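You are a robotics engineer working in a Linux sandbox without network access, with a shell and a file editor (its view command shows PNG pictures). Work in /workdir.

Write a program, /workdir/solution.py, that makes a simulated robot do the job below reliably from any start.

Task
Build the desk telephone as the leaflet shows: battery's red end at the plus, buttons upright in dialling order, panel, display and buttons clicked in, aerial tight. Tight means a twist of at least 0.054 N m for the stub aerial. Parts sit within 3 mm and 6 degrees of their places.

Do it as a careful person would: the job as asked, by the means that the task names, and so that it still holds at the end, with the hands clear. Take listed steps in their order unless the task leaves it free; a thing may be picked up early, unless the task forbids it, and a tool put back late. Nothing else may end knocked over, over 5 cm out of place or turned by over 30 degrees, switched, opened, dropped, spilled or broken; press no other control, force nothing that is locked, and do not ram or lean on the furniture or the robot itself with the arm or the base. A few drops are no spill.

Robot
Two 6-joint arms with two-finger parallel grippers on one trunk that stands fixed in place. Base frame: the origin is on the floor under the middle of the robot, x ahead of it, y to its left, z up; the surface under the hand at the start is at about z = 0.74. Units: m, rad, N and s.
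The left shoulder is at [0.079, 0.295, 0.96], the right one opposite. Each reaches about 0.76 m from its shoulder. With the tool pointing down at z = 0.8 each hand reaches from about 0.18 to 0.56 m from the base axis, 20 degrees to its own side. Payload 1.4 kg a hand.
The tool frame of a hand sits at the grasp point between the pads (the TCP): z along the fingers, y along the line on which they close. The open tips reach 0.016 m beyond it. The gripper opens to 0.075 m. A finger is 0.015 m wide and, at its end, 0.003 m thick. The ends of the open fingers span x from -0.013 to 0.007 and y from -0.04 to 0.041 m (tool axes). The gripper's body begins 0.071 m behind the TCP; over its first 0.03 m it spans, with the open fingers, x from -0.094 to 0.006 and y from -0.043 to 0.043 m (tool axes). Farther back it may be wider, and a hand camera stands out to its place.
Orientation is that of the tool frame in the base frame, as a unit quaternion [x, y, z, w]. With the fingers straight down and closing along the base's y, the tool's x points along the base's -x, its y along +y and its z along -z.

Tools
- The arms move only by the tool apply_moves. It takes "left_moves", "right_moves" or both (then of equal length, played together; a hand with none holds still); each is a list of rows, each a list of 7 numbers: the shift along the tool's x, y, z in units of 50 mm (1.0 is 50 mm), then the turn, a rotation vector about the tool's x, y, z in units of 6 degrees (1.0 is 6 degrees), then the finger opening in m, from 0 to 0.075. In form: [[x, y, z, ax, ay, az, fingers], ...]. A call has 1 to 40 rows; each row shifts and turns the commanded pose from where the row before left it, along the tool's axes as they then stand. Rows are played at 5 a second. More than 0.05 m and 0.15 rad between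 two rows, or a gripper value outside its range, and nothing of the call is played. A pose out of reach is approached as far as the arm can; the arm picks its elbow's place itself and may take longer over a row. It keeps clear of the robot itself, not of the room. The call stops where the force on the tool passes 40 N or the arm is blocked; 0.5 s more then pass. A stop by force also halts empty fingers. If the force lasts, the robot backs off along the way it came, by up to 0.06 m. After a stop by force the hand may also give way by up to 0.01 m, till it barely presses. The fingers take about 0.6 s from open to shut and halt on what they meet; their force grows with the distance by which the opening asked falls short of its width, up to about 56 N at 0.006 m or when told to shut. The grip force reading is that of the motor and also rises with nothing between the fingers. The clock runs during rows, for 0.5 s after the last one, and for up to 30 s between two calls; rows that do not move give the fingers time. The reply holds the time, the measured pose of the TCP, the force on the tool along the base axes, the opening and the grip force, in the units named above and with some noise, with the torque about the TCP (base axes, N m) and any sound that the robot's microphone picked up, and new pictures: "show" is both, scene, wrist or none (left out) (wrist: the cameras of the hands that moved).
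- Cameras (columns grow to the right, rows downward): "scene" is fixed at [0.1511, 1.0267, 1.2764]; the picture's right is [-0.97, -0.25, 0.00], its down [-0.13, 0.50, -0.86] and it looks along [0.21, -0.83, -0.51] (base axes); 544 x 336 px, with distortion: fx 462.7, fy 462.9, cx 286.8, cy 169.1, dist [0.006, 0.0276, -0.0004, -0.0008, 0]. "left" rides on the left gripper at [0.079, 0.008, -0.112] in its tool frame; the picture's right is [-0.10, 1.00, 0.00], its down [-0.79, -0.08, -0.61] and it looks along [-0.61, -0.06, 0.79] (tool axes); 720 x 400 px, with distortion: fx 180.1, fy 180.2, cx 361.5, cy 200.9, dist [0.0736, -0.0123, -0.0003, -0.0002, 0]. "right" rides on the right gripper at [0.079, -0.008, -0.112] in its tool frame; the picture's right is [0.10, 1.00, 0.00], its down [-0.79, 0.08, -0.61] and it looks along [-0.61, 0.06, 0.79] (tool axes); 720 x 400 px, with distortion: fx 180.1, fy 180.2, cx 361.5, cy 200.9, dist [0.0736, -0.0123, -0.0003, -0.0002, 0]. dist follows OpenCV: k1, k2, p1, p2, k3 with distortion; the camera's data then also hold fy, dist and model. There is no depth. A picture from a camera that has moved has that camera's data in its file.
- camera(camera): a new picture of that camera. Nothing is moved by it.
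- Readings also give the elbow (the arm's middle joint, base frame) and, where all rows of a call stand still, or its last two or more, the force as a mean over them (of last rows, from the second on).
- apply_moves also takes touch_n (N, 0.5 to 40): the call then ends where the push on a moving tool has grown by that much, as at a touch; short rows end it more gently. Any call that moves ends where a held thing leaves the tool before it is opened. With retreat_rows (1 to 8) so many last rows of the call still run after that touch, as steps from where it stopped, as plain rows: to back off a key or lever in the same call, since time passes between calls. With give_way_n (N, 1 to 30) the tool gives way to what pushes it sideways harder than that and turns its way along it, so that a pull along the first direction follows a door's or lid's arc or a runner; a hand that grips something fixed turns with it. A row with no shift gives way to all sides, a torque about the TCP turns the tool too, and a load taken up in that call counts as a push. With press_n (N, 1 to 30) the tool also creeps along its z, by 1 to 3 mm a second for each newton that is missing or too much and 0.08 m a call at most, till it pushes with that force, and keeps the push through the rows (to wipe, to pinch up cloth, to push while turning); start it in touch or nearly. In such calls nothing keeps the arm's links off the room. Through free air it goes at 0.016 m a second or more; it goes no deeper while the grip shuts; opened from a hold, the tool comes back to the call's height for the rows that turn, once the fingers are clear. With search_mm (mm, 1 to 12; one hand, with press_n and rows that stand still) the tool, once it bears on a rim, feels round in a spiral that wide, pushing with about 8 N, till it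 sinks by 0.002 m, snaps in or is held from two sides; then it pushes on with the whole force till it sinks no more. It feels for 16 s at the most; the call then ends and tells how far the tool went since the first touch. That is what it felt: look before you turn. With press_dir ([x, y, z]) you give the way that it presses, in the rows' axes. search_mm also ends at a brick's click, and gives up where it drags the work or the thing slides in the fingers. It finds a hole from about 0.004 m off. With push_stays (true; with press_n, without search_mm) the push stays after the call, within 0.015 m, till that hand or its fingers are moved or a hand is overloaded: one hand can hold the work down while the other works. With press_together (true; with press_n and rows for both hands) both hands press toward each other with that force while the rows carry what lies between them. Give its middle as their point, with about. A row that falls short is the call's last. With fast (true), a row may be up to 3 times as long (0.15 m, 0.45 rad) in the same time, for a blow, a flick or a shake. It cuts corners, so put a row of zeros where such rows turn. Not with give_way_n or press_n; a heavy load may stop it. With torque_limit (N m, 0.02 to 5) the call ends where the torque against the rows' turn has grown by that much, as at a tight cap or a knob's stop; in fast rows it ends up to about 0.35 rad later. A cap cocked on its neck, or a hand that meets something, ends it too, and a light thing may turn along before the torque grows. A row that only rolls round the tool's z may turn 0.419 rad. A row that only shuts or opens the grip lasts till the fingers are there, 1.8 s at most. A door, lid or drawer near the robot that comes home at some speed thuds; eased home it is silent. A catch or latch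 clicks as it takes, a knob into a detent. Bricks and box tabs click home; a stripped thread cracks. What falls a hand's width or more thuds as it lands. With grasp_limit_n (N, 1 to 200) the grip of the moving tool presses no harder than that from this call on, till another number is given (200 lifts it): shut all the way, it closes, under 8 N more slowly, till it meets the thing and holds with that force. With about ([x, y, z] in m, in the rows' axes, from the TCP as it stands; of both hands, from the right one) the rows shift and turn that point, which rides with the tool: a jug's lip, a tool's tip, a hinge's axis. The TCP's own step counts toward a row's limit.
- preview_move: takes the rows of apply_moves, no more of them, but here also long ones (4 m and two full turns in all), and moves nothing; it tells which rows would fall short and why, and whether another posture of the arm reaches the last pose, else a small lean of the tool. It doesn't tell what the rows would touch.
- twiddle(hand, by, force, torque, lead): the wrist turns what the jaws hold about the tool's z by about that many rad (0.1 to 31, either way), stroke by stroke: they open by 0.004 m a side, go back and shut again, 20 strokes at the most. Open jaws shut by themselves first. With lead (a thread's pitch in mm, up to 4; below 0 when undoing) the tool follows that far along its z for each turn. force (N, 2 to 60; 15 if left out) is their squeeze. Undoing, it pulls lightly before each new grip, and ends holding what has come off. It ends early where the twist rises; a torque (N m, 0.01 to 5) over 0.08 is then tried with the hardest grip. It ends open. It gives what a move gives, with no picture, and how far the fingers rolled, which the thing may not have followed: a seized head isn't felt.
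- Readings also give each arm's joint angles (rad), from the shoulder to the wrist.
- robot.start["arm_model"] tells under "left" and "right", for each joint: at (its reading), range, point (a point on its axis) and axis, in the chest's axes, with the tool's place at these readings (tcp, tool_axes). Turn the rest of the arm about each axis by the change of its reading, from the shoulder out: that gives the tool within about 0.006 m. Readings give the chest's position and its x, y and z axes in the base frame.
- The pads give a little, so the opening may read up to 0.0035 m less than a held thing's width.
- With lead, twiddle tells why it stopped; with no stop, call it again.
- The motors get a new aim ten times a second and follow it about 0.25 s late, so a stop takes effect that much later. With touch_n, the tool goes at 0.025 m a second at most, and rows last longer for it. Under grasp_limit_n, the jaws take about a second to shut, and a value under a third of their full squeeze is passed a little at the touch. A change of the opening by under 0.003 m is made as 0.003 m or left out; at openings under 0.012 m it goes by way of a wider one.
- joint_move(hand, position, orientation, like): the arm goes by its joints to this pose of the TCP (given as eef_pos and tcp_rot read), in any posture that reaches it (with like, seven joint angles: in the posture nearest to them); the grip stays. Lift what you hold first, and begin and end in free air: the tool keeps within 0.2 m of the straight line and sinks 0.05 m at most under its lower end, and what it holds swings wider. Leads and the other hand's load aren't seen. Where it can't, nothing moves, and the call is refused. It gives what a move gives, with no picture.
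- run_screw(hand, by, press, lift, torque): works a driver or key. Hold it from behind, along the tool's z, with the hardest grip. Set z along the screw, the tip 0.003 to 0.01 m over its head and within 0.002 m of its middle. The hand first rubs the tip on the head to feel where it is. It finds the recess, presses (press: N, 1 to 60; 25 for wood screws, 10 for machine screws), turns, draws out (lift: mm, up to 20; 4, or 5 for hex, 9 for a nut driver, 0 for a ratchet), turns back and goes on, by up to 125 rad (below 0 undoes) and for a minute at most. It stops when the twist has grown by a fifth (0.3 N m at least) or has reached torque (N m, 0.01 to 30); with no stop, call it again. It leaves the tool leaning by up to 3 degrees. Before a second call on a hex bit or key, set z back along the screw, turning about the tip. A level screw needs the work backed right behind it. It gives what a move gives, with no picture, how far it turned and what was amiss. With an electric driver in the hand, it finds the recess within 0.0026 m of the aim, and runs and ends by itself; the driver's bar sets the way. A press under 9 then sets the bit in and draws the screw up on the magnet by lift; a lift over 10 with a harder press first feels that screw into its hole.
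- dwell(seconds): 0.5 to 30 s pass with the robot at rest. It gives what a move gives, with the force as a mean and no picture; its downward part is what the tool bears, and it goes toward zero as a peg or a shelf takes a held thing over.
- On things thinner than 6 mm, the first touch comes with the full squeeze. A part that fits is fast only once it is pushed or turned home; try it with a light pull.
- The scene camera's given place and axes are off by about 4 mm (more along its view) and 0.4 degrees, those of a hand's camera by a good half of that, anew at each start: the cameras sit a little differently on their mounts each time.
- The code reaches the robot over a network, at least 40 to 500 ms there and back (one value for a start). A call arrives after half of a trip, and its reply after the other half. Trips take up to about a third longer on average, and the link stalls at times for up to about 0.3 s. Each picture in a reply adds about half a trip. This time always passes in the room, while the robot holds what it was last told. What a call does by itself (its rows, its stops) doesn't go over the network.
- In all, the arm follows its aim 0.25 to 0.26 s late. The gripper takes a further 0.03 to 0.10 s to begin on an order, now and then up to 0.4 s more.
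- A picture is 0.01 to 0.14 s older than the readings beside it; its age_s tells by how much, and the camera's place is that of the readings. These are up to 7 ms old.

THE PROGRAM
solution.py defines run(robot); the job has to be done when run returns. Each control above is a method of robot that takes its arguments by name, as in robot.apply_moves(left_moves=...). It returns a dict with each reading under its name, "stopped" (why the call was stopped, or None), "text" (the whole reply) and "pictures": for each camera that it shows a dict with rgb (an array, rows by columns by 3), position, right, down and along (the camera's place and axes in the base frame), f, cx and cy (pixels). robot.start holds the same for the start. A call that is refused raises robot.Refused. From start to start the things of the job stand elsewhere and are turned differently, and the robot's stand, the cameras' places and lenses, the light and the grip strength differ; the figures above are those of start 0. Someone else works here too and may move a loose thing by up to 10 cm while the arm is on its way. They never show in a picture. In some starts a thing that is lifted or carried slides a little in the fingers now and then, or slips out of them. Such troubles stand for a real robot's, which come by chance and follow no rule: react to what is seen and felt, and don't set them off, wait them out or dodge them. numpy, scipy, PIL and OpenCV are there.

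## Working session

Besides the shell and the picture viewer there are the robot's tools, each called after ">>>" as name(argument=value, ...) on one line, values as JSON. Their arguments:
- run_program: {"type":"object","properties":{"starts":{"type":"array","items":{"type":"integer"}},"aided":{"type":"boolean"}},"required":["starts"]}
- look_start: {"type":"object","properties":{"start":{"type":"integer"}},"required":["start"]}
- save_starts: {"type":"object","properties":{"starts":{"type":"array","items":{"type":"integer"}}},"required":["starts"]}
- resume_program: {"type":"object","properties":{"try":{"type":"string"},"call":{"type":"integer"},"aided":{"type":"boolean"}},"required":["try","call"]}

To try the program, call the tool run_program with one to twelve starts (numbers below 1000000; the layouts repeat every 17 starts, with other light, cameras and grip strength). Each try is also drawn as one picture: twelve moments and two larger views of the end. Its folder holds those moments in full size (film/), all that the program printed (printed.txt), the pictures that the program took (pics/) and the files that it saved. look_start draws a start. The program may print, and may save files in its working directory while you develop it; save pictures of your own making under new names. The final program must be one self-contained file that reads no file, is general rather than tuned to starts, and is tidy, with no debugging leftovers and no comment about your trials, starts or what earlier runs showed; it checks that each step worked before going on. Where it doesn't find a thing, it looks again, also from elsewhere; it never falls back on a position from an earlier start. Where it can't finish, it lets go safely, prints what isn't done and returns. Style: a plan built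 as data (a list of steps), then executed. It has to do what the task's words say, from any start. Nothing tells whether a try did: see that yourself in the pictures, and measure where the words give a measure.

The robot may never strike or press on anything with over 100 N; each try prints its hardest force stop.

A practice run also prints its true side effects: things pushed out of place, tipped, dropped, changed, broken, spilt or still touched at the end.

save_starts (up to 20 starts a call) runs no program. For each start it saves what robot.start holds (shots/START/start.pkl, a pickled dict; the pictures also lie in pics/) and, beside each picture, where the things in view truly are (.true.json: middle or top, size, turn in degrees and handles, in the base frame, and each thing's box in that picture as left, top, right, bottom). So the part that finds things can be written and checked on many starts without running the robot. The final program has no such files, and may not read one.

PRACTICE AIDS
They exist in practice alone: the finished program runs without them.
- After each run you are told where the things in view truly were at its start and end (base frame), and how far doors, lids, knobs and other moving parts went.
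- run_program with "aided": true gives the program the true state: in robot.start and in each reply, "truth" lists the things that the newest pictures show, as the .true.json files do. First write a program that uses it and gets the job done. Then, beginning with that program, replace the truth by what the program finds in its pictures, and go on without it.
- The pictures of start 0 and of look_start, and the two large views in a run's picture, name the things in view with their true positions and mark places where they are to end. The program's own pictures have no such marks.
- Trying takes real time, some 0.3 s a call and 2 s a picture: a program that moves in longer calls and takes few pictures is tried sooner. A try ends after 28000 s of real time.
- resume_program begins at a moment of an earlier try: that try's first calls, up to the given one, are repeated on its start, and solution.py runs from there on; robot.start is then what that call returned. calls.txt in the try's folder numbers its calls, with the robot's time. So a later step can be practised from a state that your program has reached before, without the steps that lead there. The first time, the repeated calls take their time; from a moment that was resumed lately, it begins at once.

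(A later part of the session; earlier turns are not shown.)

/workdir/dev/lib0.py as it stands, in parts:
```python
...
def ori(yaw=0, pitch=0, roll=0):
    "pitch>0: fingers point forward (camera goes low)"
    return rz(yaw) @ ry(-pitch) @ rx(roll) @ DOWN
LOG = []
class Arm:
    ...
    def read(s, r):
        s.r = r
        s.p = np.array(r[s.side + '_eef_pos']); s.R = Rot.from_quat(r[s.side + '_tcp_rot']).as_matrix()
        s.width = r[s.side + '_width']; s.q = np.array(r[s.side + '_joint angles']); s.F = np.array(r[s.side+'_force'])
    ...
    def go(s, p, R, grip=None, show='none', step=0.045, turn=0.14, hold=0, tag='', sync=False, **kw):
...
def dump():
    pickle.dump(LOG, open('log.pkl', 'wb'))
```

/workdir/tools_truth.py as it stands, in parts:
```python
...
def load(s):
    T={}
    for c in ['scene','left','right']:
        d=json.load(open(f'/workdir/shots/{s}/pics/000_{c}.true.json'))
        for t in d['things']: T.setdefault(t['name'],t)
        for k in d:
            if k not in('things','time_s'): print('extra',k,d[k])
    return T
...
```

View /tmp/b.png

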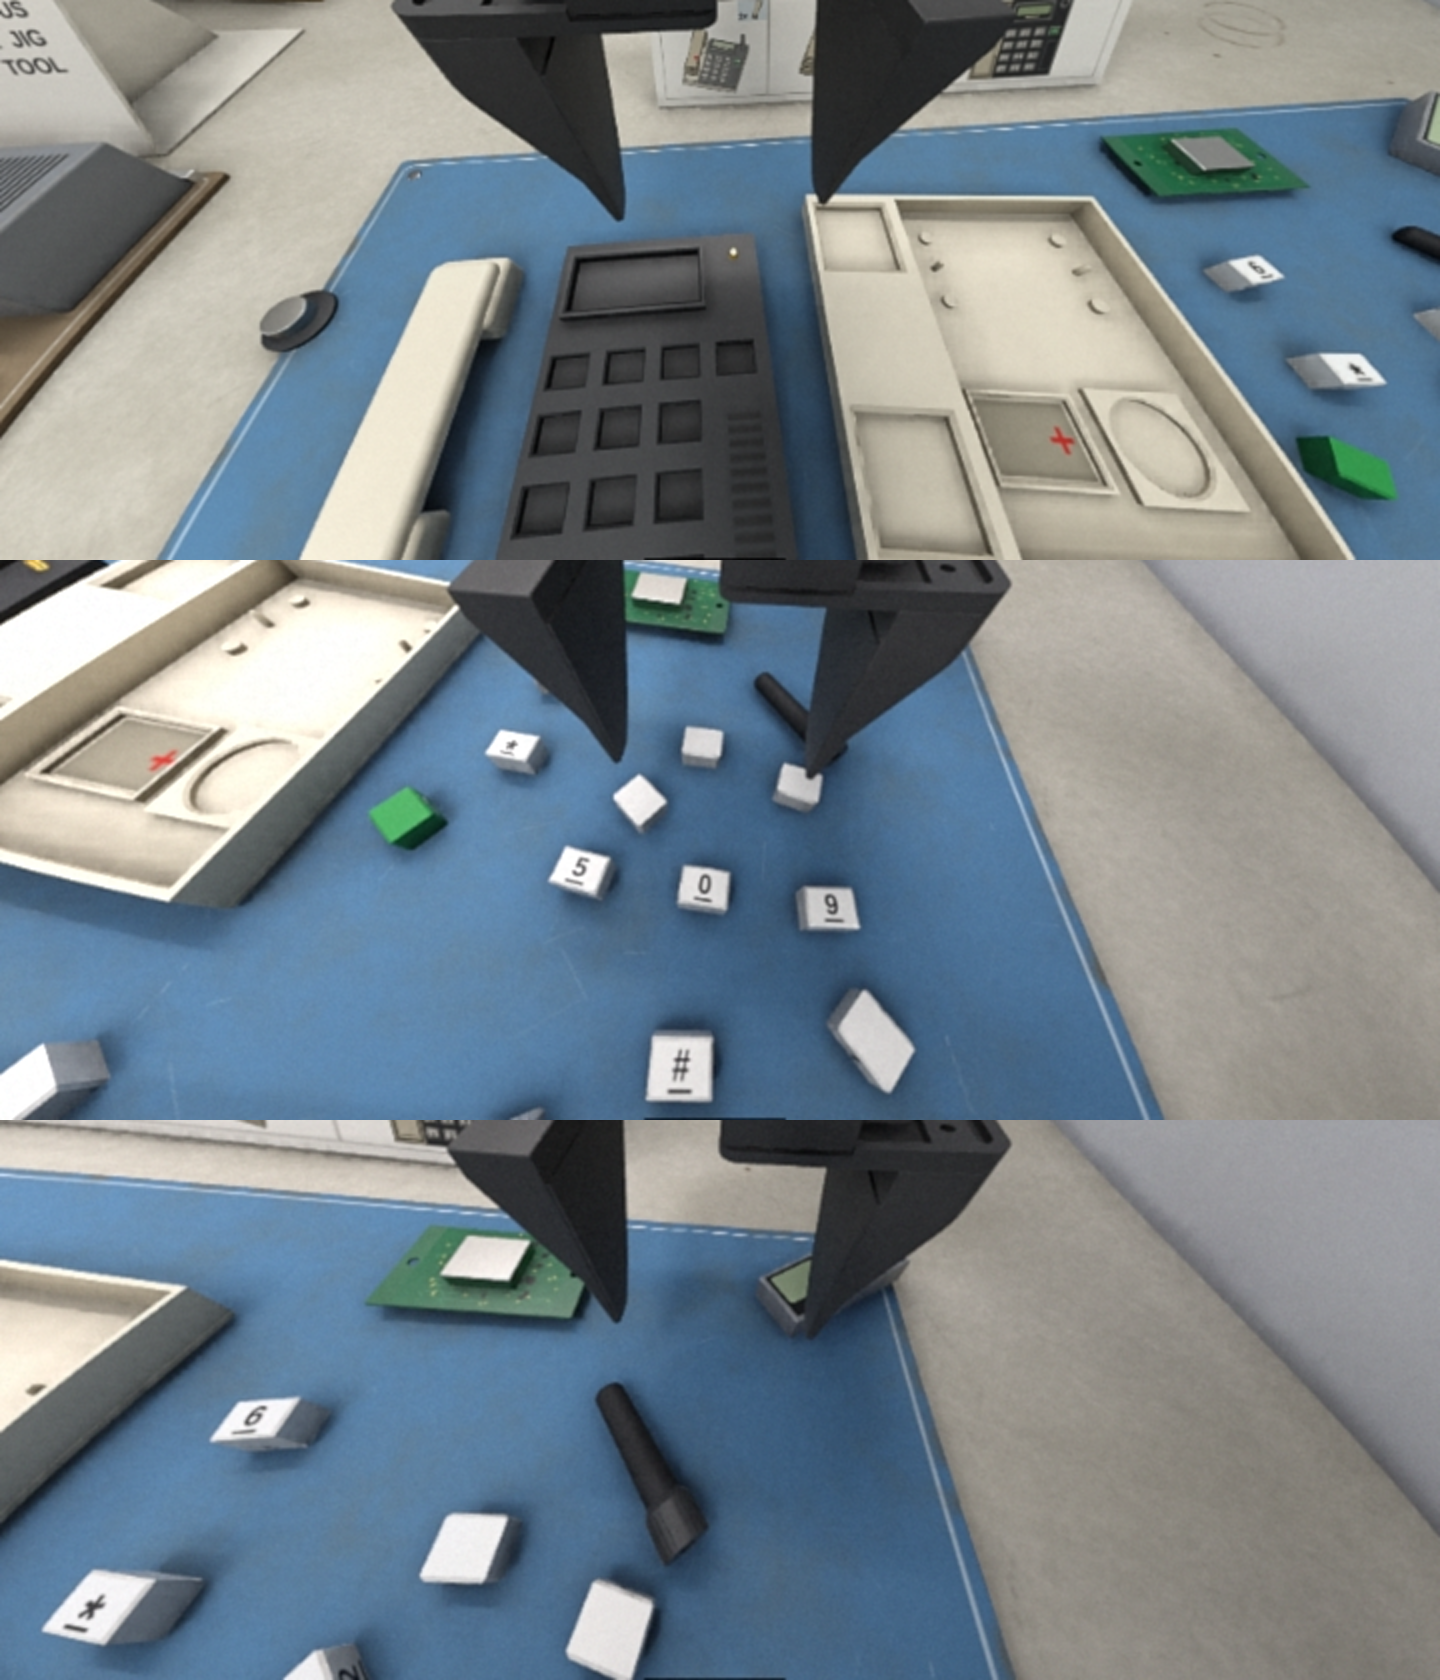

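```bash
cd /workdir; cat > dev/kin0.py <<'E'
class Chain:
    def __init__(s, model, chest):
        idx = [0, 1, 3, 4, 5, 6]
        s.idx = idx
        s.at = np.array(model['at'])[idx]; s.lo, s.hi = np.array(model['range'])[idx].T
        s.point = np.array(model['point'])[idx] + chest
        a = np.array(model['axis'], float)[idx]; s.axis = a / np.linalg.norm(a, axis=1)[:, None]
        s.tcp = np.array(model['tcp']) + chest
        s.axes = Rot.from_matrix(np.array(model['tool_axes']).T).as_matrix()
    def fk(s, q, jac=False):
        Rm, t = np.eye(3), np.zeros(3); P, A = [], []
        for pt, ax, d in zip(s.point, s.axis, q - s.at):
            P.append(Rm @ pt + t); A.append(Rm @ ax)
            Rj = cv2.Rodrigues(ax * d)[0]
            t = t + Rm @ (pt - Rj @ pt); Rm = Rm @ Rj
        p, R = Rm @ s.tcp + t, Rm @ s.axes
        if not jac: return p, R
        A = np.array(A)
        return p, R, np.vstack([np.cross(A, p - np.array(P)).T, A.T])
    def ik(s, p, R, q, margin=0.0):
        q = q.copy()
        for i in range(60):
            pp, RR, J = s.fk(q, True)
            e = np.r_[p - pp, cv2.Rodrigues(R @ RR.T)[0].ravel()]
            if np.abs(e).max() < 2e-5: return q, True
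            W = np.array([1, 1, 1, .3, .3, .3]); Jw = J * W[:, None]
            dq = np.linalg.solve(Jw.T @ Jw + 2e-5 * np.eye(6), Jw.T @ (e * W))
            dq *= min(1, 0.4 / np.abs(dq).max())
            q = np.clip(q + dq, s.lo + margin, s.hi - margin)
        return q, False
E
cat dev/lib0.py dev/kin0.py > /tmp/k.py; cat >> /tmp/k.py <<'E'
d=pickle.load(open('shots/0/start.pkl','rb'))
C={s:Chain(d['arm_model'][s],np.array(d['chest position'])) for s in('left','right')}
for tag,side,cp,cR,r in pickle.load(open('runs/003_start0/log.pkl','rb')):
    q=np.array(r[side+'_joint angles'])[C[side].idx]
    p,R=C[side].fk(q)
    Rr=Rot.from_quat(r[side+'_tcp_rot']).as_matrix()
    qc,ok=C[side].ik(cp,cR,q)
    print(tag,(p-r[side+'_eef_pos'])*1e3,np.degrees(Rot.from_matrix(R@Rr.T).as_rotvec()),ok,q-qc)
    for c,pic in r.get('pictures',{}).items():
        M=np.array([pic['right'],pic['down'],pic['along']]).T
        print('    ',c,Rr.T@(pic['position']-np.array(r[side+'_eef_pos'])),Rot.from_matrix(Rr.T@M).as_rotvec())
c=C['right']
for z in (0.76,0.80,0.86):
  for pitch in (-40,-30,-20,-10,0,10,20,30,40,50,60):
    ok=[r for r in np.arange(0.1,0.8,0.01) if c.ik(np.array([0.06+r,-0.3,z]),ori(0,pitch),np.array([0,.7,1.5,.8,1.57,0]),0.05)[1]]
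    print(z,pitch,ok[:1],ok[-1:])
for s in range(17):
    d=pickle.load(open(f'shots/{s}/start.pkl','rb')); print(s,d['chest position'],d['left_eef_pos'],d['right_eef_pos'],d['pictures']['left']['f'],d['pictures']['left']['dist'],d['pictures']['right']['f'],d['pictures']['left']['cx'],d['pictures']['left']['cy'])
E
python3 /tmp/k.py
```

```text
park [-0.4136  0.0207 -0.152 ] [0.117  0.1175 0.006 ] True [ 0.0084 -0.0129  0.0149  0.0054  0.0052  0.0363]
leaf0 [-0.037  -0.7501  0.0093] [-0.0535 -0.0087 -0.1446] True [ 0.0065 -0.0056 -0.0045  0.0571 -0.0025  0.0159]
     left [ 0.0795  0.0076 -0.1126] [-0.4952 -0.5502  1.6011]
leaf1 [ 0.0887 -0.0282  1.1037] [-0.023  -0.0863  0.1148] True [-0.0001  0.004  -0.0153 -0.0498  0.0058  0.0105]
     left [ 0.0794  0.0074 -0.1127] [-0.4954 -0.5467  1.601 ]
leaf2 [0.2048 0.6531 0.1524] [0.0712 0.062  0.0578] False [ 0.0027  0.0884 -0.1369 -0.0023  0.0119  0.0114]
     left [ 0.0792  0.0075 -0.1131] [-0.4931 -0.5475  1.6025]
leaf3 [-0.1402  0.4646 -1.0831] [ 0.0294  0.0789 -0.0402] False [-0.2426  0.0939 -0.1849  0.0898 -0.2031 -0.1537]
     left [ 0.0795  0.0076 -0.1127] [-0.4941 -0.5507  1.6014]
leaf4 [-0.0436 -0.4831  0.5882] [-0.0695 -0.0765 -0.1275] False [-0.261  -0.4588  0.9552 -0.481  -0.2163 -0.167 ]
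     left [ 0.0798  0.0077 -0.1127] [-0.4942 -0.5514  1.601 ]
leaf5 [-0.2834  0.222  -0.0383] [-0.0352  0.1055 -0.0172] True [-0.2762 -0.2216  0.5082 -0.2755 -0.2278 -0.1784]
     left [ 0.0797  0.0077 -0.1129] [-0.4929 -0.5492  1.6009]
base [-0.3822  0.1214 -0.0416] [ 0.019   0.0028 -0.0014] True [-0.3471 -0.1851  0.394  -0.2347  0.0073 -0.3352]
     left [ 0.0805  0.0076 -0.1123] [-0.4947 -0.5492  1.6034]
base [ 0.1876 -0.4609  0.2095] [-0.1303 -0.1613 -0.065 ] True [-0.3491 -0.1276  0.3238 -0.1809  0.0033 -0.3442]
     left [ 0.0805  0.0077 -0.112 ] [-0.4959 -0.551   1.6021]
panel [-0.0872 -0.3547 -0.4079] [0.0234 0.1068 0.05  ] True [-0.3569  0.1186 -0.0974 -0.0359 -0.0017 -0.336 ]
     left [ 0.0804  0.0075 -0.1124] [-0.4948 -0.5474  1.603 ]
handset [ 0.0032  0.0527 -0.0516] [-0.0152 -0.0218 -0.0173] True [-0.297   0.2869 -0.4344  0.1147 -0.0107 -0.2771]
     left [ 0.0802  0.0076 -0.1125] [-0.4956 -0.548   1.6036]
park [-0.2612 -0.1643 -0.2092] [-0.0768  0.0103 -0.0685] True [-0.4768  0.1725 -0.1024 -0.0818 -0.0107 -0.4859]
     left [ 0.0804  0.0075 -0.1125] [-0.4952 -0.5488  1.6044]
btn [-0.1698 -0.0265  0.0738] [-0.0426  0.0049  0.0631] True [-0.0018 -0.0072  0.0158 -0.0081 -0.0039 -0.0229]
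     right [ 0.0799 -0.0063 -0.1115] [-0.5316 -0.4855  1.4157]
btn [0.2226 0.5924 0.4371] [ 0.0838 -0.1586  0.0608] True [-0.0018 -0.0095 -0.0007  0.0276 -0.0039 -0.0089]
     right [ 0.0797 -0.0064 -0.1117] [-0.5334 -0.4854  1.4169]
btn [-0.0488  0.2832 -0.031 ] [0.0011 0.0044 0.0629] True [-0.0013 -0.0013 -0.0101 -0.0151  0.0002  0.0176]
     right [ 0.08   -0.0064 -0.1118] [-0.5314 -0.4845  1.4174]
btn [-0.712  -0.1199 -0.3889] [0.0077 0.1164 0.0654] False [-0.0324  0.0352 -0.0959  0.0585 -0.0018 -0.0436]
     right [ 0.08   -0.0066 -0.1114] [-0.5329 -0.4836  1.4162]
btn [0.0836 0.6508 0.6838] [ 0.0494 -0.1047 -0.0003] True [-0.0299 -0.0909  0.1781 -0.0438 -0.0049 -0.048 ]
     right [ 0.0798 -0.006  -0.1117] [-0.5338 -0.4847  1.4181]
btn [-0.0506 -0.1221 -0.3023] [-0.0154 -0.0106 -0.0545] True [-0.0347 -0.0556  0.0963 -0.0113 -0.0039 -0.0238]
     right [ 0.08   -0.0066 -0.1113] [-0.5333 -0.485   1.4171]
still [-0.1886 -0.2268 -0.0681] [-0.0545  0.1211 -0.1669] True [-0.0347 -0.0606  0.1033 -0.0333 -0.0039 -0.0258]
still [-0.1886 -0.2268 -0.0681] [-0.0545  0.1211 -0.1669] True [-0.0347 -0.0606  0.1033 -0.0333 -0.0039 -0.0258]
still [-0.1894 -0.3148 -0.068 ] [-0.0535  0.1211 -0.0524] True [-0.0347 -0.0606  0.1033 -0.0333 -0.0039 -0.0278]
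0.76 -40 [np.float64(0.1)] [np.float64(0.2899999999999999)]
0.76 -30 [np.float64(0.1)] [np.float64(0.33999999999999986)]
0.76 -20 [np.float64(0.1)] [np.float64(0.3999999999999998)]
0.76 -10 [np.float64(0.1)] [np.float64(0.43999999999999984)]
0.76 0 [np.float64(0.1)] [np.float64(0.48999999999999977)]
0.76 10 [np.float64(0.11)] [np.float64(0.5299999999999998)]
0.76 20 [np.float64(0.14999999999999997)] [np.float64(0.5699999999999997)]
0.76 30 [np.float64(0.19999999999999996)] [np.float64(0.6099999999999998)]
0.76 40 [np.float64(0.23999999999999994)] [np.float64(0.6499999999999997)]
0.76 50 [np.float64(0.2799999999999999)] [np.float64(0.6899999999999997)]
0.76 60 [np.float64(0.32999999999999985)] [np.float64(0.7199999999999996)]
0.8 -40 [np.float64(0.1)] [np.float64(0.2699999999999999)]
0.8 -30 [np.float64(0.1)] [np.float64(0.32999999999999985)]
0.8 -20 [np.float64(0.1)] [np.float64(0.3799999999999999)]
0.8 -10 [np.float64(0.1)] [np.float64(0.43999999999999984)]
0.8 0 [np.float64(0.1)] [np.float64(0.47999999999999976)]
0.8 10 [np.float64(0.1)] [np.float64(0.5199999999999998)]
0.8 20 [np.float64(0.12)] [np.float64(0.5699999999999997)]
0.8 30 [np.float64(0.16999999999999998)] [np.float64(0.6099999999999998)]
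0.8 40 [np.float64(0.22999999999999995)] [np.float64(0.6499999999999997)]
0.8 50 [np.float64(0.2699999999999999)] [np.float64(0.6899999999999997)]
0.8 60 [np.float64(0.30999999999999994)] [np.float64(0.7199999999999996)]
0.86 -40 [np.float64(0.1)] [np.float64(0.22999999999999995)]
0.86 -30 [np.float64(0.1)] [np.float64(0.2899999999999999)]
0.86 -20 [np.float64(0.1)] [np.float64(0.34999999999999987)]
0.86 -10 [np.float64(0.1)] [np.float64(0.4099999999999998)]
0.86 0 [np.float64(0.1)] [np.float64(0.45999999999999985)]
0.86 10 [np.float64(0.1)] [np.float64(0.5099999999999998)]
0.86 20 [np.float64(0.1)] [np.float64(0.5499999999999998)]
0.86 30 [np.float64(0.1)] [np.float64(0.5999999999999998)]
0.86 40 [np.float64(0.12)] [np.float64(0.6399999999999997)]
0.86 50 [np.float64(0.21999999999999995)] [np.float64(0.6799999999999997)]
0.86 60 [np.float64(0.2899999999999999)] [np.float64(0.7099999999999996)]
0 [-0.0001, 0.0, 0.9601] [0.3281, 0.2231, 0.9981] [0.2656, -0.0661, 1.0086] 180.1 [ 0.0736 -0.0123 -0.0003 -0.0002  0.    ] 180.1 361.5 200.9
1 [-0.0001, -0.0, 0.9601] [0.3099, 0.1286, 0.9671] [0.3189, -0.0997, 0.9674] 180.1 [ 0.0736 -0.0123 -0.0003 -0.0002  0.    ] 180.1 361.5 200.9
2 [0.0, 0.0, 0.96] [0.2686, 0.06, 0.9672] [0.3284, -0.2202, 0.9673] 180.1 [ 0.0736 -0.0123 -0.0003 -0.0002  0.    ] 180.1 361.5 200.9
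3 [0.0001, 0.0001, 0.96] [0.2602, 0.0872, 1.0092] [0.3084, -0.1293, 0.9683] 180.1 [ 0.0736 -0.0123 -0.0003 -0.0002  0.    ] 180.1 361.5 200.9
4 [-0.0001, -0.0001, 0.9599] [0.273, 0.0347, 0.9673] [0.2744, -0.2846, 1.0252] 180.1 [ 0.0736 -0.0123 -0.0003 -0.0002  0.    ] 180.1 361.5 200.9
5 [-0.0, -0.0001, 0.9602] [0.3243, 0.0866, 0.9685] [0.3343, -0.2108, 0.9684] 180.1 [ 0.0736 -0.0123 -0.0003 -0.0002  0.    ] 180.1 361.5 200.9
6 [-0.0, 0.0001, 0.96] [0.3149, 0.1111, 0.9676] [0.2538, -0.1, 1.0249] 180.1 [ 0.0736 -0.0123 -0.0003 -0.0002  0.    ] 180.1 361.5 200.9
7 [-0.0, -0.0, 0.9601] [0.3108, 0.122, 1.0022] [0.2415, -0.4827, 1.0021] 180.1 [ 0.0736 -0.0123 -0.0003 -0.0002  0.    ] 180.1 361.5 200.9
8 [0.0001, 0.0, 0.9601] [0.2731, 0.0207, 0.9686] [0.3442, -0.257, 0.9683] 180.1 [ 0.0736 -0.0123 -0.0003 -0.0002  0.    ] 180.1 361.5 200.9
9 [0.0, 0.0001, 0.9599] [0.264, 0.0664, 1.0061] [0.2858, -0.172, 1.0176] 180.1 [ 0.0736 -0.0123 -0.0003 -0.0002  0.    ] 180.1 361.5 200.9
10 [-0.0, -0.0, 0.96] [0.306, 0.1392, 0.9678] [0.3058, -0.1363, 0.9682] 180.1 [ 0.0736 -0.0123 -0.0003 -0.0002  0.    ] 180.1 361.5 200.9
11 [-0.0001, -0.0001, 0.9599] [0.2709, 0.0448, 0.9672] [0.3702, -0.2357, 0.9671] 180.1 [ 0.0736 -0.0123 -0.0003 -0.0002  0.    ] 180.1 361.5 200.9
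12 [0.0, -0.0, 0.9601] [0.3242, 0.0892, 0.9685] [0.2981, -0.1511, 0.9683] 180.1 [ 0.0736 -0.0123 -0.0003 -0.0002  0.    ] 180.1 361.5 200.9
13 [0.0001, 0.0001, 0.96] [0.2708, 0.0489, 0.9684] [0.3174, -0.2361, 0.9682] 180.1 [ 0.0736 -0.0123 -0.0003 -0.0002  0.    ] 180.1 361.5 200.9
14 [-0.0001, -0.0001, 0.9599] [0.2671, 0.0567, 0.9677] [0.3685, -0.2644, 0.9673] 180.1 [ 0.0736 -0.0123 -0.0003 -0.0002  0.    ] 180.1 361.5 200.9
15 [-0.0, 0.0001, 0.96] [0.3461, 0.1901, 0.9684] [0.3191, -0.099, 0.9686] 180.1 [ 0.0736 -0.0123 -0.0003 -0.0002  0.    ] 180.1 361.5 200.9
16 [-0.0001, -0.0, 0.9599] [0.2678, 0.0539, 0.9685] [0.3231, -0.2269, 0.9681] 180.1 [ 0.0736 -0.0123 -0.0003 -0.0002  0.    ] 180.1 361.5 200.9
```

```bash
cd /workdir; cat > dev/ex2.py <<'E'
def quat(R): return [float(v) for v in Rot.from_matrix(R).as_quat()]
def run(robot):
    L, R = Arm(robot, 'left'), Arm(robot, 'right')
    C = Chain(robot.start['arm_model']['right'], np.array(robot.start['chest position']))
    def jm(A, p, Rm, tag):
        r = robot.joint_move(hand=A.side, position=[float(v) for v in p], orientation=quat(Rm))
        A.read(r); A.cp, A.cR = np.array(p, float), Rm
        LOG.append((tag, A.side, A.cp.copy(), A.cR.copy(), r))
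        print(tag, r['t'], (A.p - A.cp) * 1e3, r['stopped'])
        return r
    try:
        print(robot.preview_move(right_moves=[[0, 0, 0, 0, 0, 0, 0.075]]))
        print(robot.preview_move(right_moves=[[-10, 0, 0, 0, 0, 0, 0.075]]))
        jm(L, [0.3, 0.35, 0.98], ori(0), 'park')
        p0, R0 = np.array([0.40, -0.15, 0.86]), ori(10, 10)
        print(jm(R, p0, R0, 'jm')['text'])
        R.go(p0, R0, tag='still')
        R.go(p0, R0, tag='still', hold=10)
        q0, _ = C.ik(p0, R0, R.q[C.idx])
        for j in range(6):
            amp = [0.03, 0.03, 0.03, 0.08, 0.08, 0.08][j]
            for f in [.2, .4, .6, .8, 1, .8, .6, .4, .2, 0, -.2, -.4, -.6, -.8, -1, 1, -1, 0]:
                q = q0.copy(); q[j] += f * amp
                R.go(*C.fk(q), tag='j%d %.2f' % (j, f))
        jm(R, p0, R0, 'jm'); jm(R, p0, R0, 'jm'); jm(R, p0 + [0.002, 0, 0], R0, 'jm')
        rng = np.random.default_rng(0)
        for i in range(40):
            R.go(p0 + rng.uniform(-1, 1, 3) * [0.06, 0.1, 0.03], ori(10 + rng.uniform(-30, 30), 15 + rng.uniform(-10, 20)), tag='rand')
            if i % 4 == 0: R.go(R.cp, R.cR, tag='still')
    finally:
        dump()
E
cat dev/lib0.py dev/kin0.py dev/ex2.py > solution.py
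```

```text
(no output)
```

>>> run_program(starts=[0,6])

```text
start 0: the program ran to its end; ended at 172 s after 167 calls; force stops 0; side effects: none; picture: runs/004_start0/film.png
truly, at the start (base frame, m): telephone base middle [0.381, 0.135, 0.758], turned -94.0 degrees; phone cell pack middle [0.211, 0.363, 0.752], turned -109.0 degrees; round loudspeaker middle [0.425, 0.558, 0.753], turned -55.0 degrees; main circuit board middle [0.498, -0.075, 0.759], turned -90.0 degrees; cordless handset middle [0.365, 0.448, 0.764], turned -90.0 degrees; keypad panel middle [0.365, 0.33, 0.758], turned -90.0 degrees; display unit middle [0.509, -0.261, 0.755], turned -55.0 degrees; number one button middle [0.273, -0.199, 0.753], turned -132.0 degrees; number two button middle [0.344, -0.098, 0.753], turned 53.0 degrees; number three button middle [0.231, -0.085, 0.753], turned -68.0 degrees; number four button middle [0.364, -0.175, 0.753], turned 78.0 degrees; number five button middle [0.31, -0.082, 0.754], turned -97.0 degrees; number six button middle [0.414, -0.03, 0.754], turned -82.0 degrees; call button middle [0.324, 0.002, 0.753], turned 57.0 degrees; number seven button middle [0.38, -0.123, 0.753], turned 91.0 degrees; number eight button middle [0.232, 0.058, 0.753], turned 148.0 degrees
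truly, at the end (base frame, m): telephone base middle [0.381, 0.135, 0.758], turned -94.0 degrees; phone cell pack middle [0.211, 0.363, 0.752], turned -109.0 degrees; round loudspeaker middle [0.425, 0.558, 0.753], turned -55.0 degrees; main circuit board middle [0.498, -0.075, 0.759], turned -90.0 degrees; cordless handset middle [0.365, 0.448, 0.764], turned -90.0 degrees; keypad panel middle [0.365, 0.33, 0.758], turned -90.0 degrees; display unit middle [0.509, -0.261, 0.755], turned -55.0 degrees; number one button middle [0.273, -0.199, 0.753], turned -132.0 degrees; number two button middle [0.344, -0.098, 0.753], turned 53.0 degrees; number three button middle [0.231, -0.085, 0.753], turned -68.0 degrees; number four button middle [0.364, -0.175, 0.753], turned 78.0 degrees; number five button middle [0.31, -0.082, 0.754], turned -97.0 degrees; number six button middle [0.414, -0.03, 0.754], turned -82.0 degrees; call button middle [0.324, 0.002, 0.753], turned 57.0 degrees; number seven button middle [0.38, -0.123, 0.753], turned 91.0 degrees; number eight button middle [0.232, 0.058, 0.753], turned 148.0 degrees
F [ 3.1  0.  -0.3] q [0.161 0.251 0.    2.004 0.4   1.63  0.105] None
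rand right t=156.7 real 0.3 cmd [ 0.3412 -0.177   0.8347] err mm [ 5.1055 -0.9092  1.5822] deg [ 0.1901 -1.2044 -0.0293] w 0.075 F [-0.9  0.6  1.6] q [0.405 0.237 0.    2.147 0.508 1.592 0.066] None
rand right t=158.2 real 0.4 cmd [ 0.4243 -0.0612  0.8376] err mm [6.2818 2.3397 1.491 ] deg [ 1.3671 -2.2387 -0.691 ] w 0.075 F [-2.7 -1.1  0.3] q [0.576 0.768 0.    1.311 0.899 1.576 0.03 ] None
rand right t=159.5 real 0.4 cmd [ 0.3857 -0.164   0.8593] err mm [-11.4925  -4.8548  -4.831 ] deg [-1.5569  2.6592 -1.8047] w 0.075 F [ 1.7  1.2 -1. ] q [ 0.368  0.168  0.     2.182  0.368  1.45  -0.246] None
still right t=160.3 real 0.2 cmd [ 0.3857 -0.164   0.8593] err mm [-4.2925 -1.2548 -2.631 ] deg [-0.2778  0.5134 -0.4612] w 0.075 F [ 1.9  0.4 -0.1] q [ 0.365  0.162  0.     2.19   0.325  1.431 -0.267] None
rand right t=161.5 real 0.3 cmd [ 0.3771 -0.196   0.8818] err mm [ 0.7371  1.8326 -3.1872] deg [ 0.3664 -0.8742  0.7904] w 0.075 F [ 1.  -0.2 -1.8] q [ 0.307  0.15   0.     2.077  0.557  1.473 -0.265] None
rand right t=163.3 real 0.6 cmd [ 0.3813 -0.051   0.849 ] err mm [-2.4155  3.5165 -1.1566] deg [0.8903 0.4204 2.6059] w 0.075 F [-1.7 -2.6  0.4] q [0.756 0.405 0.    1.906 0.454 1.967 0.796] None
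rand right t=165.2 real 0.5 cmd [ 0.4375 -0.1164  0.8875] err mm [3.8198 1.7221 2.2952] deg [ 0.3814 -1.0613 -2.4062] w 0.075 F [-2.8 -0.5 -0.3] q [ 0.442  0.351  0.     1.806  0.489  1.51  -0.124] None
rand right t=166.4 real 0.3 cmd [ 0.4433 -0.2006  0.8385] err mm [-5.7842  1.5707  1.1252] deg [-0.051   1.0416  0.9012] w 0.075 F [-0.3 -0.3  1.3] q [ 0.25   0.358  0.     2.004  0.339  1.513 -0.106] None
still right t=167.3 real 0.2 cmd [ 0.4433 -0.2006  0.8385] err mm [-3.2842  1.3707  1.4252] deg [0.2324 0.3855 0.6993] w 0.075 F [-0.1 -0.7  1.8] q [ 0.248  0.358  0.     2.004  0.328  1.515 -0.103] None
rand right t=168.8 real 0.4 cmd [ 0.36   -0.1709  0.8846] err mm [-0.4464  3.3885 -1.2153] deg [ 0.3462 -0.5223  0.8972] w 0.075 F [ 1.   0.3 -0.9] q [0.428 0.093 0.    2.131 0.525 1.635 0.161] None
rand right t=170.3 real 0.4 cmd [ 0.3633 -0.1448  0.8614] err mm [-4.9956  2.2956 -0.5061] deg [-0.2244  1.4123  2.3953] w 0.075 F [-0.4 -0.9  1.8] q [0.606 0.127 0.    2.225 0.377 1.986 0.728] None
rand right t=172.4 real 0.7 cmd [ 0.4086 -0.2487  0.8764] err mm [ 4.5325 -0.9818  2.541 ] deg [-0.0609 -1.2547 -2.5443] w 0.075 F [-3.  -0.3  0.1] q [ 0.112  0.208  0.     2.014  0.552  1.382 -0.487] None

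start 6: the program ran to its end; ended at 154 s after 167 calls; force stops 0; side effects: none; picture: runs/004_start6/film.png
truly, at the start (base frame, m): telephone base middle [0.365, 0.08, 0.758], turned -90.0 degrees; phone cell pack middle [0.465, 0.479, 0.752], turned 137.0 degrees; round loudspeaker middle [0.211, 0.512, 0.753], turned -23.0 degrees; main circuit board middle [0.498, -0.125, 0.759], turned -90.0 degrees; cordless handset middle [0.334, 0.402, 0.764], turned 92.0 degrees; keypad panel middle [0.365, 0.28, 0.758], turned -90.0 degrees; display unit middle [0.479, -0.312, 0.755], turned 9.0 degrees; number one button middle [0.258, -0.236, 0.754], turned -94.0 degrees; number two button middle [0.362, -0.132, 0.754], turned -86.0 degrees; number three button middle [0.258, -0.132, 0.754], turned -91.0 degrees; number four button middle [0.362, -0.236, 0.754], turned -89.0 degrees; number five button middle [0.31, -0.132, 0.754], turned -97.0 degrees; number six button middle [0.43, -0.088, 0.753], turned 103.0 degrees; call button middle [0.28, -0.039, 0.753], turned 12.0 degrees; number seven button middle [0.362, -0.184, 0.754], turned -96.0 degrees; number eight button middle [0.202, -0.107, 0.752], turned -43.0 degrees
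truly, at the end (base frame, m): telephone base middle [0.365, 0.08, 0.758], turned -90.0 degrees; phone cell pack middle [0.465, 0.479, 0.752], turned 137.0 degrees; round loudspeaker middle [0.211, 0.512, 0.753], turned -23.0 degrees; main circuit board middle [0.498, -0.125, 0.759], turned -90.0 degrees; cordless handset middle [0.334, 0.402, 0.764], turned 92.0 degrees; keypad panel middle [0.365, 0.28, 0.758], turned -90.0 degrees; display unit middle [0.479, -0.312, 0.755], turned 9.0 degrees; number one button middle [0.258, -0.236, 0.754], turned -94.0 degrees; number two button middle [0.362, -0.132, 0.754], turned -86.0 degrees; number three button middle [0.258, -0.132, 0.754], turned -91.0 degrees; number four button middle [0.362, -0.236, 0.754], turned -89.0 degrees; number five button middle [0.31, -0.132, 0.754], turned -97.0 degrees; number six button middle [0.43, -0.088, 0.753], turned 103.0 degrees; call button middle [0.28, -0.039, 0.753], turned 12.0 degrees; number seven button middle [0.362, -0.184, 0.754], turned -96.0 degrees; number eight button middle [0.202, -0.107, 0.752], turned -43.0 degrees
6  0.2 -0.2] q [0.164 0.243 0.    2.007 0.405 1.635 0.103] None
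rand right t=140.0 real 0.3 cmd [ 0.3412 -0.177   0.8347] err mm [ 3.6055 -0.9092  0.6822] deg [-0.0983 -1.0221  0.1736] w 0.0749 F [-0.8 -0.2  0.2] q [0.408 0.237 0.    2.15  0.506 1.595 0.068] None
rand right t=141.4 real 0.4 cmd [ 0.4243 -0.0612  0.8376] err mm [ 6.4818  3.4397 -1.009 ] deg [ 1.1945 -2.0505 -0.6939] w 0.0749 F [-1.6 -1.3  0.3] q [0.578 0.778 0.    1.304 0.902 1.578 0.035] None
rand right t=142.6 real 0.3 cmd [ 0.3857 -0.164   0.8593] err mm [-10.5925  -5.6548  -5.831 ] deg [-1.725   2.7181 -1.7169] w 0.0749 F [ 1.5 -0.6  0.3] q [ 0.365  0.171  0.     2.182  0.367  1.449 -0.251] None
still right t=143.3 real 0.2 cmd [ 0.3857 -0.164   0.8593] err mm [-3.1925 -1.9548 -3.631 ] deg [-0.5612  0.6501 -0.4958] w 0.0749 F [3.7 1.3 0.8] q [ 0.363  0.169  0.     2.185  0.328  1.433 -0.271] None
rand right t=144.3 real 0.2 cmd [ 0.3771 -0.196   0.8818] err mm [ 3.6371  4.8326 -2.3872] deg [ 0.8747 -1.4723  0.9865] w 0.0749 F [-0.9 -0.4 -1.6] q [ 0.311  0.154  0.     2.073  0.545  1.47  -0.262] None
rand right t=146.0 real 0.5 cmd [ 0.3813 -0.051   0.849 ] err mm [-0.1155  5.2165 -1.5566] deg [0.6923 0.3252 2.4356] w 0.0749 F [-1.6 -3.8  0.4] q [0.756 0.417 0.    1.888 0.459 1.969 0.798] None
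rand right t=147.8 real 0.7 cmd [ 0.4375 -0.1164  0.8875] err mm [3.8198 0.6221 1.9952] deg [ 0.1096 -1.0316 -2.3439] w 0.0749 F [-2.4 -1.7 -0.4] q [ 0.44   0.353  0.     1.806  0.49   1.511 -0.126] None
rand right t=149.0 real 0.3 cmd [ 0.4433 -0.2006  0.8385] err mm [-5.3842 -0.0293 -1.4748] deg [-0.1805  1.1322  0.8802] w 0.0749 F [-0.3 -0.5  0.5] q [ 0.246  0.365  0.     2.004  0.335  1.515 -0.11 ] None
still right t=149.7 real 0.2 cmd [ 0.4433 -0.2006  0.8385] err mm [-2.2842  0.3707 -0.9748] deg [0.1241 0.5059 0.5484] w 0.0749 F [-0.6 -0.1  1.9] q [ 0.244  0.367  0.     2.004  0.321  1.515 -0.103] None
rand right t=150.9 real 0.3 cmd [ 0.36   -0.1709  0.8846] err mm [ 4.0536  4.4885 -0.7153] deg [ 0.7383 -0.95    1.5456] w 0.0749 F [ 2.4  0.4 -0.8] q [0.422 0.098 0.    2.124 0.513 1.623 0.147] None
rand right t=152.2 real 0.4 cmd [ 0.3633 -0.1448  0.8614] err mm [-4.1956  1.3956 -0.2061] deg [0.1351 1.3661 2.3877] w 0.0749 F [0.5 0.  1.3] q [0.6   0.124 0.    2.229 0.372 1.981 0.726] None
rand right t=154.2 real 0.5 cmd [ 0.4086 -0.2487  0.8764] err mm [ 3.7325 -0.9818  0.141 ] deg [-0.2466 -1.2004 -2.3452] w 0.0749 F [-2.3  0.3 -0.1] q [ 0.113  0.211  0.     2.019  0.545  1.384 -0.49 ] None
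```

```bash
cd /workdir; ls runs; head -32 runs/004_start0/printed.txt | cut -c1-700
```

```text
002_start1
003_start0
004_start0
004_start6
{'stopped': None, 'text': 'every row is in reach', 'every row is in reach': '', 'pictures': {}}
{'stopped': None, 'text': 'right hand would fall short: row 1 (row 1: joint 4 at its end (1 is at the shoulder); short by 0.441 m and 0.0 rad; no clear posture reaches the last pose from here)', 'right hand would fall short': 'row 1 (row 1: joint 4 at its end (1 is at the shoulder); short by 0.441 m and 0.0 rad; no clear posture reaches the last pose from here)', 'pictures': {}}
park 1.5 [-2.1 -1.9  0.5] None
jm 2.6 [-10.8  -1.2   3. ] None
t: 2.6
left_eef_pos: [0.2984, 0.3502, 0.98]
left_tcp_rot: [-0.004, 1.0, 0.003, -0.004]
left_force: [2.2, 0.4, 0.4]
left_wrist_torque: [0.02, 0.02, -0.01]
left_width: 0.075
left_grip_force: 0.0
left_joint angles: [-0.175, 0.065, 0.0, 1.761, 1.325, 1.576, -0.166]
left_elbow: [0.0959, 0.306, 1.223]
right_eef_pos: [0.3892, -0.1512, 0.863]
right_tcp_rot: [-0.067, 0.996, 0.002, 0.064]
right_force: [0.4, -0.1, 1.7]
right_wrist_torque: [0.03, 0.07, -0.06]
right_width: 0.075
right_grip_force: 0.0
right_joint angles: [0.41, 0.463, 0.0, 1.709, 0.846, 1.609, 0.272]
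right_elbow: [0.1861, -0.2451, 1.1961]
chest position: [-0.0001, 0.0, 0.9601]
chest axes: [[1.0, 0.0, 0.0], [0.0, 1.0, 0.0], [0.0, 0.0, 1.0]]
still right t=3.4 real 0.2 cmd [ 0.4  -0.15  0.86] err mm [-0.7  0.3  2.1] deg [ 0.0653  0.3353 -0.5481] w 0.075 F [0.3 0.5 1.9] q [0.407 0.464 0.    1.71  0.803 1.609 0.239] None
still right t=6.3 real 0.6 cmd [ 0.4  -0.15  0.86] err mm [-0.8  0.3  1.9] deg [ 0.0554  0.4491 -0.5473] w 0.075 F [-0.7 -0.4  1.2] q [0.407 0.464 0.    1.71  0.803 1.609 0.239] None
j0 0.20 right t=7.2 real 0.3 cmd [ 0.3991 -0.148   0.86  ] err mm [-0.4939 -0.5379  0.3   ] deg [ 0.0447  0.219  -0.5515] w 0.075 F [1.4 0.1 1.2] q [0.41  0.464 0.    1.717 0.794 1.609 0.236] None
j0 0.40 right t=8.0 real 0.2 cmd [ 0.3982 -0.1459  0.86  ] err mm [-0.5756 -0.0703  0.1   ] deg [ 0.0053  0.2057 -0.4304] w 0.075 F [2.1 0.5 1. ] q [0.417 0.464 0.    1.719 0.792 1.609 0.236] None
j0 0.60 right t=8.9 real 0.2 cmd [ 0.3972 -0.1439  0.86  ] err mm [ 0.3549 -0.0972  0.5   ] deg [ 0.223   0.112  -0.5277] w 0.075 F [-0.7 -0.8 -0.4] q [0.422 0.464 0.    1.716 0.792 1.609 0.236] None
j0 0.80 right t=9.8 real 0.2 cmd [ 0.3963 -0.1419  0.86  ] err mm [ 0.2976 -0.7184  0.8   ] deg [ 0.1928  0.1097 -0.5306] w 0.075 F [ 2.   0.6 -1.2] q [0.428 0.464 0.    1.717 0.792 1.607 0.234] None
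j0 1.00 right t=10.6 real 0.2 cmd [ 0.3953 -0.1399  0.86  ] err mm [0.1524 0.166  0.6   ] deg [ 0.1538  0.0963 -0.4088] w 0.075 F [-2.2 -1.3 -1. ] q [0.435 0.464 0.    1.716 0.792 1.609 0.236] None
j0 0.80 right t=11.5 real 0.2 cmd [ 0.3963 -0.1419  0.86  ] err mm [-0.1024  0.5816  0.7   ] deg [ 0.1729  0.1077 -0.3033] w 0.075 F [ 0.8  1.8 -0.2] q [0.431 0.464 0.    1.716 0.792 1.609 0.234] None
j0 0.60 right t=12.4 real 0.3 cmd [ 0.3972 -0.1439  0.86  ] err mm [-0.2451  0.8028  0.8   ] deg [ 0.2031  0.1101 -0.3004] w 0.075 F [ 1.4  0.9 -0.1] q [0.424 0.464 0.    1.717 0.792 1.609 0.234] None
```

```bash
cd /workdir; cat dev/lib0.py dev/kin0.py > /tmp/k.py; cat >> /tmp/k.py <<'E'
import sys
np.set_printoptions(precision=1, suppress=True, linewidth=160)
d=pickle.load(open('shots/0/start.pkl','rb'))
C={s:Chain(d['arm_model'][s],np.array(d['chest position'])) for s in('left','right')}
for tag,side,cp,cR,r in pickle.load(open('runs/004_start0/log.pkl','rb')):
    q=np.array(r[side+'_joint angles'])[C[side].idx]
    qc,ok=C[side].ik(cp,cR,q)
    if tag[:2] in('j0','j4','j2'): continue
    print('%-9s'%tag,' '.join('%4.0f'%v for v in (q-qc)*1e3),' |',' '.join('%5.1f'%v for v in (r[side+'_eef_pos']-cp)*1e3))
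E
python3 /tmp/k.py
```

```text
park         5    4   -4   15    7   33  |  -2.1  -1.9   0.5
jm           4   -2   -9   58   -2   44  | -10.8  -1.2   3.0
still        1   -1   -8   15   -2   11  |  -0.7   0.3   2.1
still        1   -1   -8   15   -2   11  |  -0.8   0.3   1.9
j1 0.20     -3   -5    3    1   -2    6  |  -0.0  -0.6   0.6
j1 0.40     -3   -8    6   -3   -2    6  |  -0.4  -1.1   0.8
j1 0.60     -3   -3    3   -3   -4    6  |   0.8  -0.1   0.6
j1 0.80     -3   -7    3   -3   -4    6  |   0.6  -0.2   1.4
j1 1.00      4   -5    5   -3   -2    6  |  -0.6   1.2   0.3
j1 0.80      1    1    1   -3   -2    6  |   0.3   0.5  -1.0
j1 0.60      1    2    3   -1   -2    6  |  -0.6   0.4  -1.3
j1 0.40      1    6    1   -1   -2    6  |  -1.0   0.4  -2.6
j1 0.20      1    9   -4    1   -2    6  |   0.7   1.0  -2.0
j1 0.00      1    6   -4    1   -2    6  |   0.4   0.3  -1.5
j1 -0.20     2    5   -2    3   -2    6  |  -0.0   1.0  -1.0
j1 -0.40     1    3    1    2   -2    6  |  -0.8  -0.2  -1.5
j1 -0.60     1    9   -1    3   -2    6  |  -0.9   0.0  -2.7
j1 -0.80     1    9   -6    3   -2    6  |   0.2   0.9  -2.2
j1 -1.00     2    8   -4    3   -2    6  |   0.3   1.2  -1.8
j1 1.00     -1   -5   -1    1   -2    6  |   0.9   0.0   1.7
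j1 -1.00     1    3    1    2   -2    4  |  -1.2  -0.0  -1.6
j1 0.00      1   -9    5    1   -2    6  |  -0.9   0.7   2.2
j3 0.20     -3   -1   -1   -7   -2    2  |   2.6   0.4   0.4
j3 0.40      1   -1   -1   -6   -2    2  |   1.8   1.2   0.1
j3 0.60     -3   -1   -1   -9   -4    2  |   2.6   0.2   0.3
j3 0.80      1   -1   -1   -7   -2    2  |   2.0   1.3   0.3
j3 1.00     -3   -1    1  -10   -4    2  |   2.7   0.5  -0.0
j3 0.80     -1   -1   -2    6   -2    2  |  -0.2  -0.1   0.6
j3 0.60      1    1   -1    9   -2    2  |  -1.7  -0.3   0.1
j3 0.40      1    1   -2   12   -2    2  |  -1.9  -0.6   0.1
j3 0.20      2    1    1   13   -2    4  |  -2.9  -0.5  -0.5
j3 0.00      2    1   -1   10   -2    4  |  -2.3  -0.0  -0.2
j3 -0.20     2    1    1   12   -2    4  |  -3.2  -0.4  -0.8
j3 -0.40     2    1    3   10    0    4  |  -3.0   0.1  -0.7
j3 -0.60     1   -1    5    4    0    4  |  -2.6  -0.5  -1.2
j3 -0.80     1    1    3   13   -2    4  |  -3.3  -1.0  -1.1
j3 -1.00     2    1    3    9    0    4  |  -3.5  -0.5  -1.5
j3 1.00     -1   -1    8  -25   -2    2  |   3.5   1.3  -2.3
j3 -1.00    -1    1    5   13   -2    4  |  -3.8  -2.1  -1.7
j3 0.00     -1   -1    8  -22   -2    2  |   3.2   1.0  -1.9
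j5 0.20      4    1    1   -1   -4   -5  |  -0.7   1.7  -0.8
j5 0.40      2    1    1   -1   -4   -9  |  -0.3   0.6  -0.7
j5 0.60      2    1    1   -1   -4  -14  |  -0.2   0.3  -0.7
j5 0.80      2    1    1   -1   -4  -11  |  -0.0   0.2  -0.7
j5 1.00      1    1    1   -1   -4  -11  |  -0.0   0.3  -0.6
j5 0.80      1   -1    3   -2   -4    6  |  -0.4   0.6  -0.6
j5 0.60      2    1    1   -2   -2   14  |  -0.6   1.4  -0.8
j5 0.40      2   -1    3   -1   -4   12  |  -0.6   1.3  -0.6
j5 0.20      2    1    3   -2   -2   11  |  -0.5   1.4  -0.8
j5 0.00      2   -1    3   -2   -2   13  |  -0.6   1.2  -0.6
j5 -0.20     2    1    3   -2   -2   11  |  -0.7   1.2  -0.7
j5 -0.40     2    1    3   -1   -2   15  |  -0.5   1.5  -0.6
j5 -0.60     2   -1    3   -2   -2   12  |  -0.9   1.3  -0.6
j5 -0.80     2   -1    6   -1   -2   16  |  -1.8   1.2  -1.2
j5 -1.00     2    1    1   -2   -2   13  |  -0.8   1.4  -0.6
j5 1.00      1    1    3   -1   -4  -22  |  -0.2  -0.4  -0.5
j5 -1.00    -1    1    3   -1   -4   23  |  -0.4   0.9  -0.5
j5 0.00      2    1    1   -1   -2  -19  |  -0.5  -0.1  -0.9
jm           2    1    1   -1   -2  -10  |  -0.5   0.3  -0.9
jm           2    1    1   -1   -2  -10  |  -0.5   0.3  -0.9
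jm           1   -3    0   -3   -1   -8  |   0.8   0.7   0.9
rand         0    3    4   25  -20  -28  |  -7.9  -0.6  -3.4
still        0    1    5    2  -10   -9  |  -2.6   0.0  -2.0
rand         0   -7   12  -12   16   29  |   0.3  -1.2   0.3
rand         6   -3   15  -25   -8  -17  |   0.1   3.1  -2.4
rand        -2   -2   12  -21    6  -12  |   1.9  -1.0  -1.3
rand        -1   -0   -3   22   22   40  |  -3.2  -3.2  -0.2
still       -3   -1   -1   13    6    5  |  -1.7  -2.8  -0.0
rand        -2   -7    3  -22  -12  -17  |   3.4   3.0   2.6
rand        -0   -5    1   13   11   22  |  -2.1  -1.7   0.9
rand        -2    7    1  -32    6   16  |   6.7   1.8  -2.0
rand         1   -6    6    5  -10  -26  |  -3.4  -0.3   0.0
still       -1   -6    6    5   -5   -9  |  -2.9  -1.1  -0.2
rand         0    2    2   18  -19  -22  |  -5.8   0.5  -3.1
rand         1   -9   16  -57   18  -12  |   9.7  -1.0   0.6
rand        -1   -0    9  -13   10   13  |   1.7  -1.0  -2.1
rand        -1   -7    1   14   12   23  |  -2.8  -2.2   1.2
still        1   -7    3    5   10    9  |  -0.5  -1.6   1.3
rand         3   -5    7  -53   -7  -25  |  10.0   3.1   0.2
rand         1  -18   19   11    5   20  |  -6.1  -3.4   1.5
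rand         3    0    3  -11   13   17  |   1.9   1.0  -0.3
rand         1   -4    2   11   -5  -15  |  -2.3  -0.2   1.2
still       -1   -4   -0   11   -5  -11  |  -2.1  -0.3   1.1
rand        -0   -2    6  -15  -20  -36  |   0.3   2.3  -0.7
rand         3   -8    4   17   21   30  |  -3.1  -3.2   0.0
rand        -4   -6   15  -32   16   22  |   2.9  -2.8  -0.5
rand        -2   -6   12  -29  -13  -13  |   3.8   1.8  -0.5
still       -2   -4    8  -10   -3  -10  |   0.1  -0.5  -0.7
rand        -2   -1   11   -7  -23  -40  |  -3.6   0.2  -2.7
rand         2    2    8   17   15   26  |  -5.7  -2.6  -3.5
rand         2  -11   19  -39    9   23  |   4.1   2.6  -0.3
rand         4    5    0    9   -6  -14  |  -2.8   0.3  -1.9
still        1    4    1    3   -6  -13  |  -2.0  -0.3  -2.2
rand        -3  -10   14   -3  -18  -43  |  -3.9  -2.0   0.3
rand         7    5    4  -16   18   42  |   1.7   2.0  -2.7
rand        -0    2   -5   14    5   26  |  -1.5  -0.6   0.6
rand         1    1    4  -17  -13  -30  |   1.0   2.0  -1.2
still       -1    2    4  -10  -11   -9  |   0.1   1.7  -1.6
rand         4    7    0   26   24   43  |  -6.1  -2.1  -5.0
rand        -6   -6    3  -16    4   -9  |   5.1  -0.9   1.6
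rand        -3  -20   29  -53    3    8  |   6.3   2.3   1.5
rand         8    2    6   42   26   32  | -11.5  -4.9  -4.8
still        5   -4   14   -1    7   11  |  -4.3  -1.3  -2.6
rand         4   -5   21  -31   -5  -11  |   0.7   1.8  -3.2
rand         1   -9   19  -30  -29  -38  |  -2.4   3.5  -1.2
rand         6   -6    3  -21   24   40  |   3.8   1.7   2.3
rand         6   -9    4   24  -10   -9  |  -5.8   1.6   1.1
still        4   -9    4   13   -8   -6  |  -3.3   1.4   1.4
rand        10   -1   11  -17   -4   -5  |  -0.4   3.4  -1.2
rand         5   -3   -1   14  -27  -33  |  -5.0   2.3  -0.5
rand         2   -9    6  -26   19   42  |   4.5  -1.0   2.5
```

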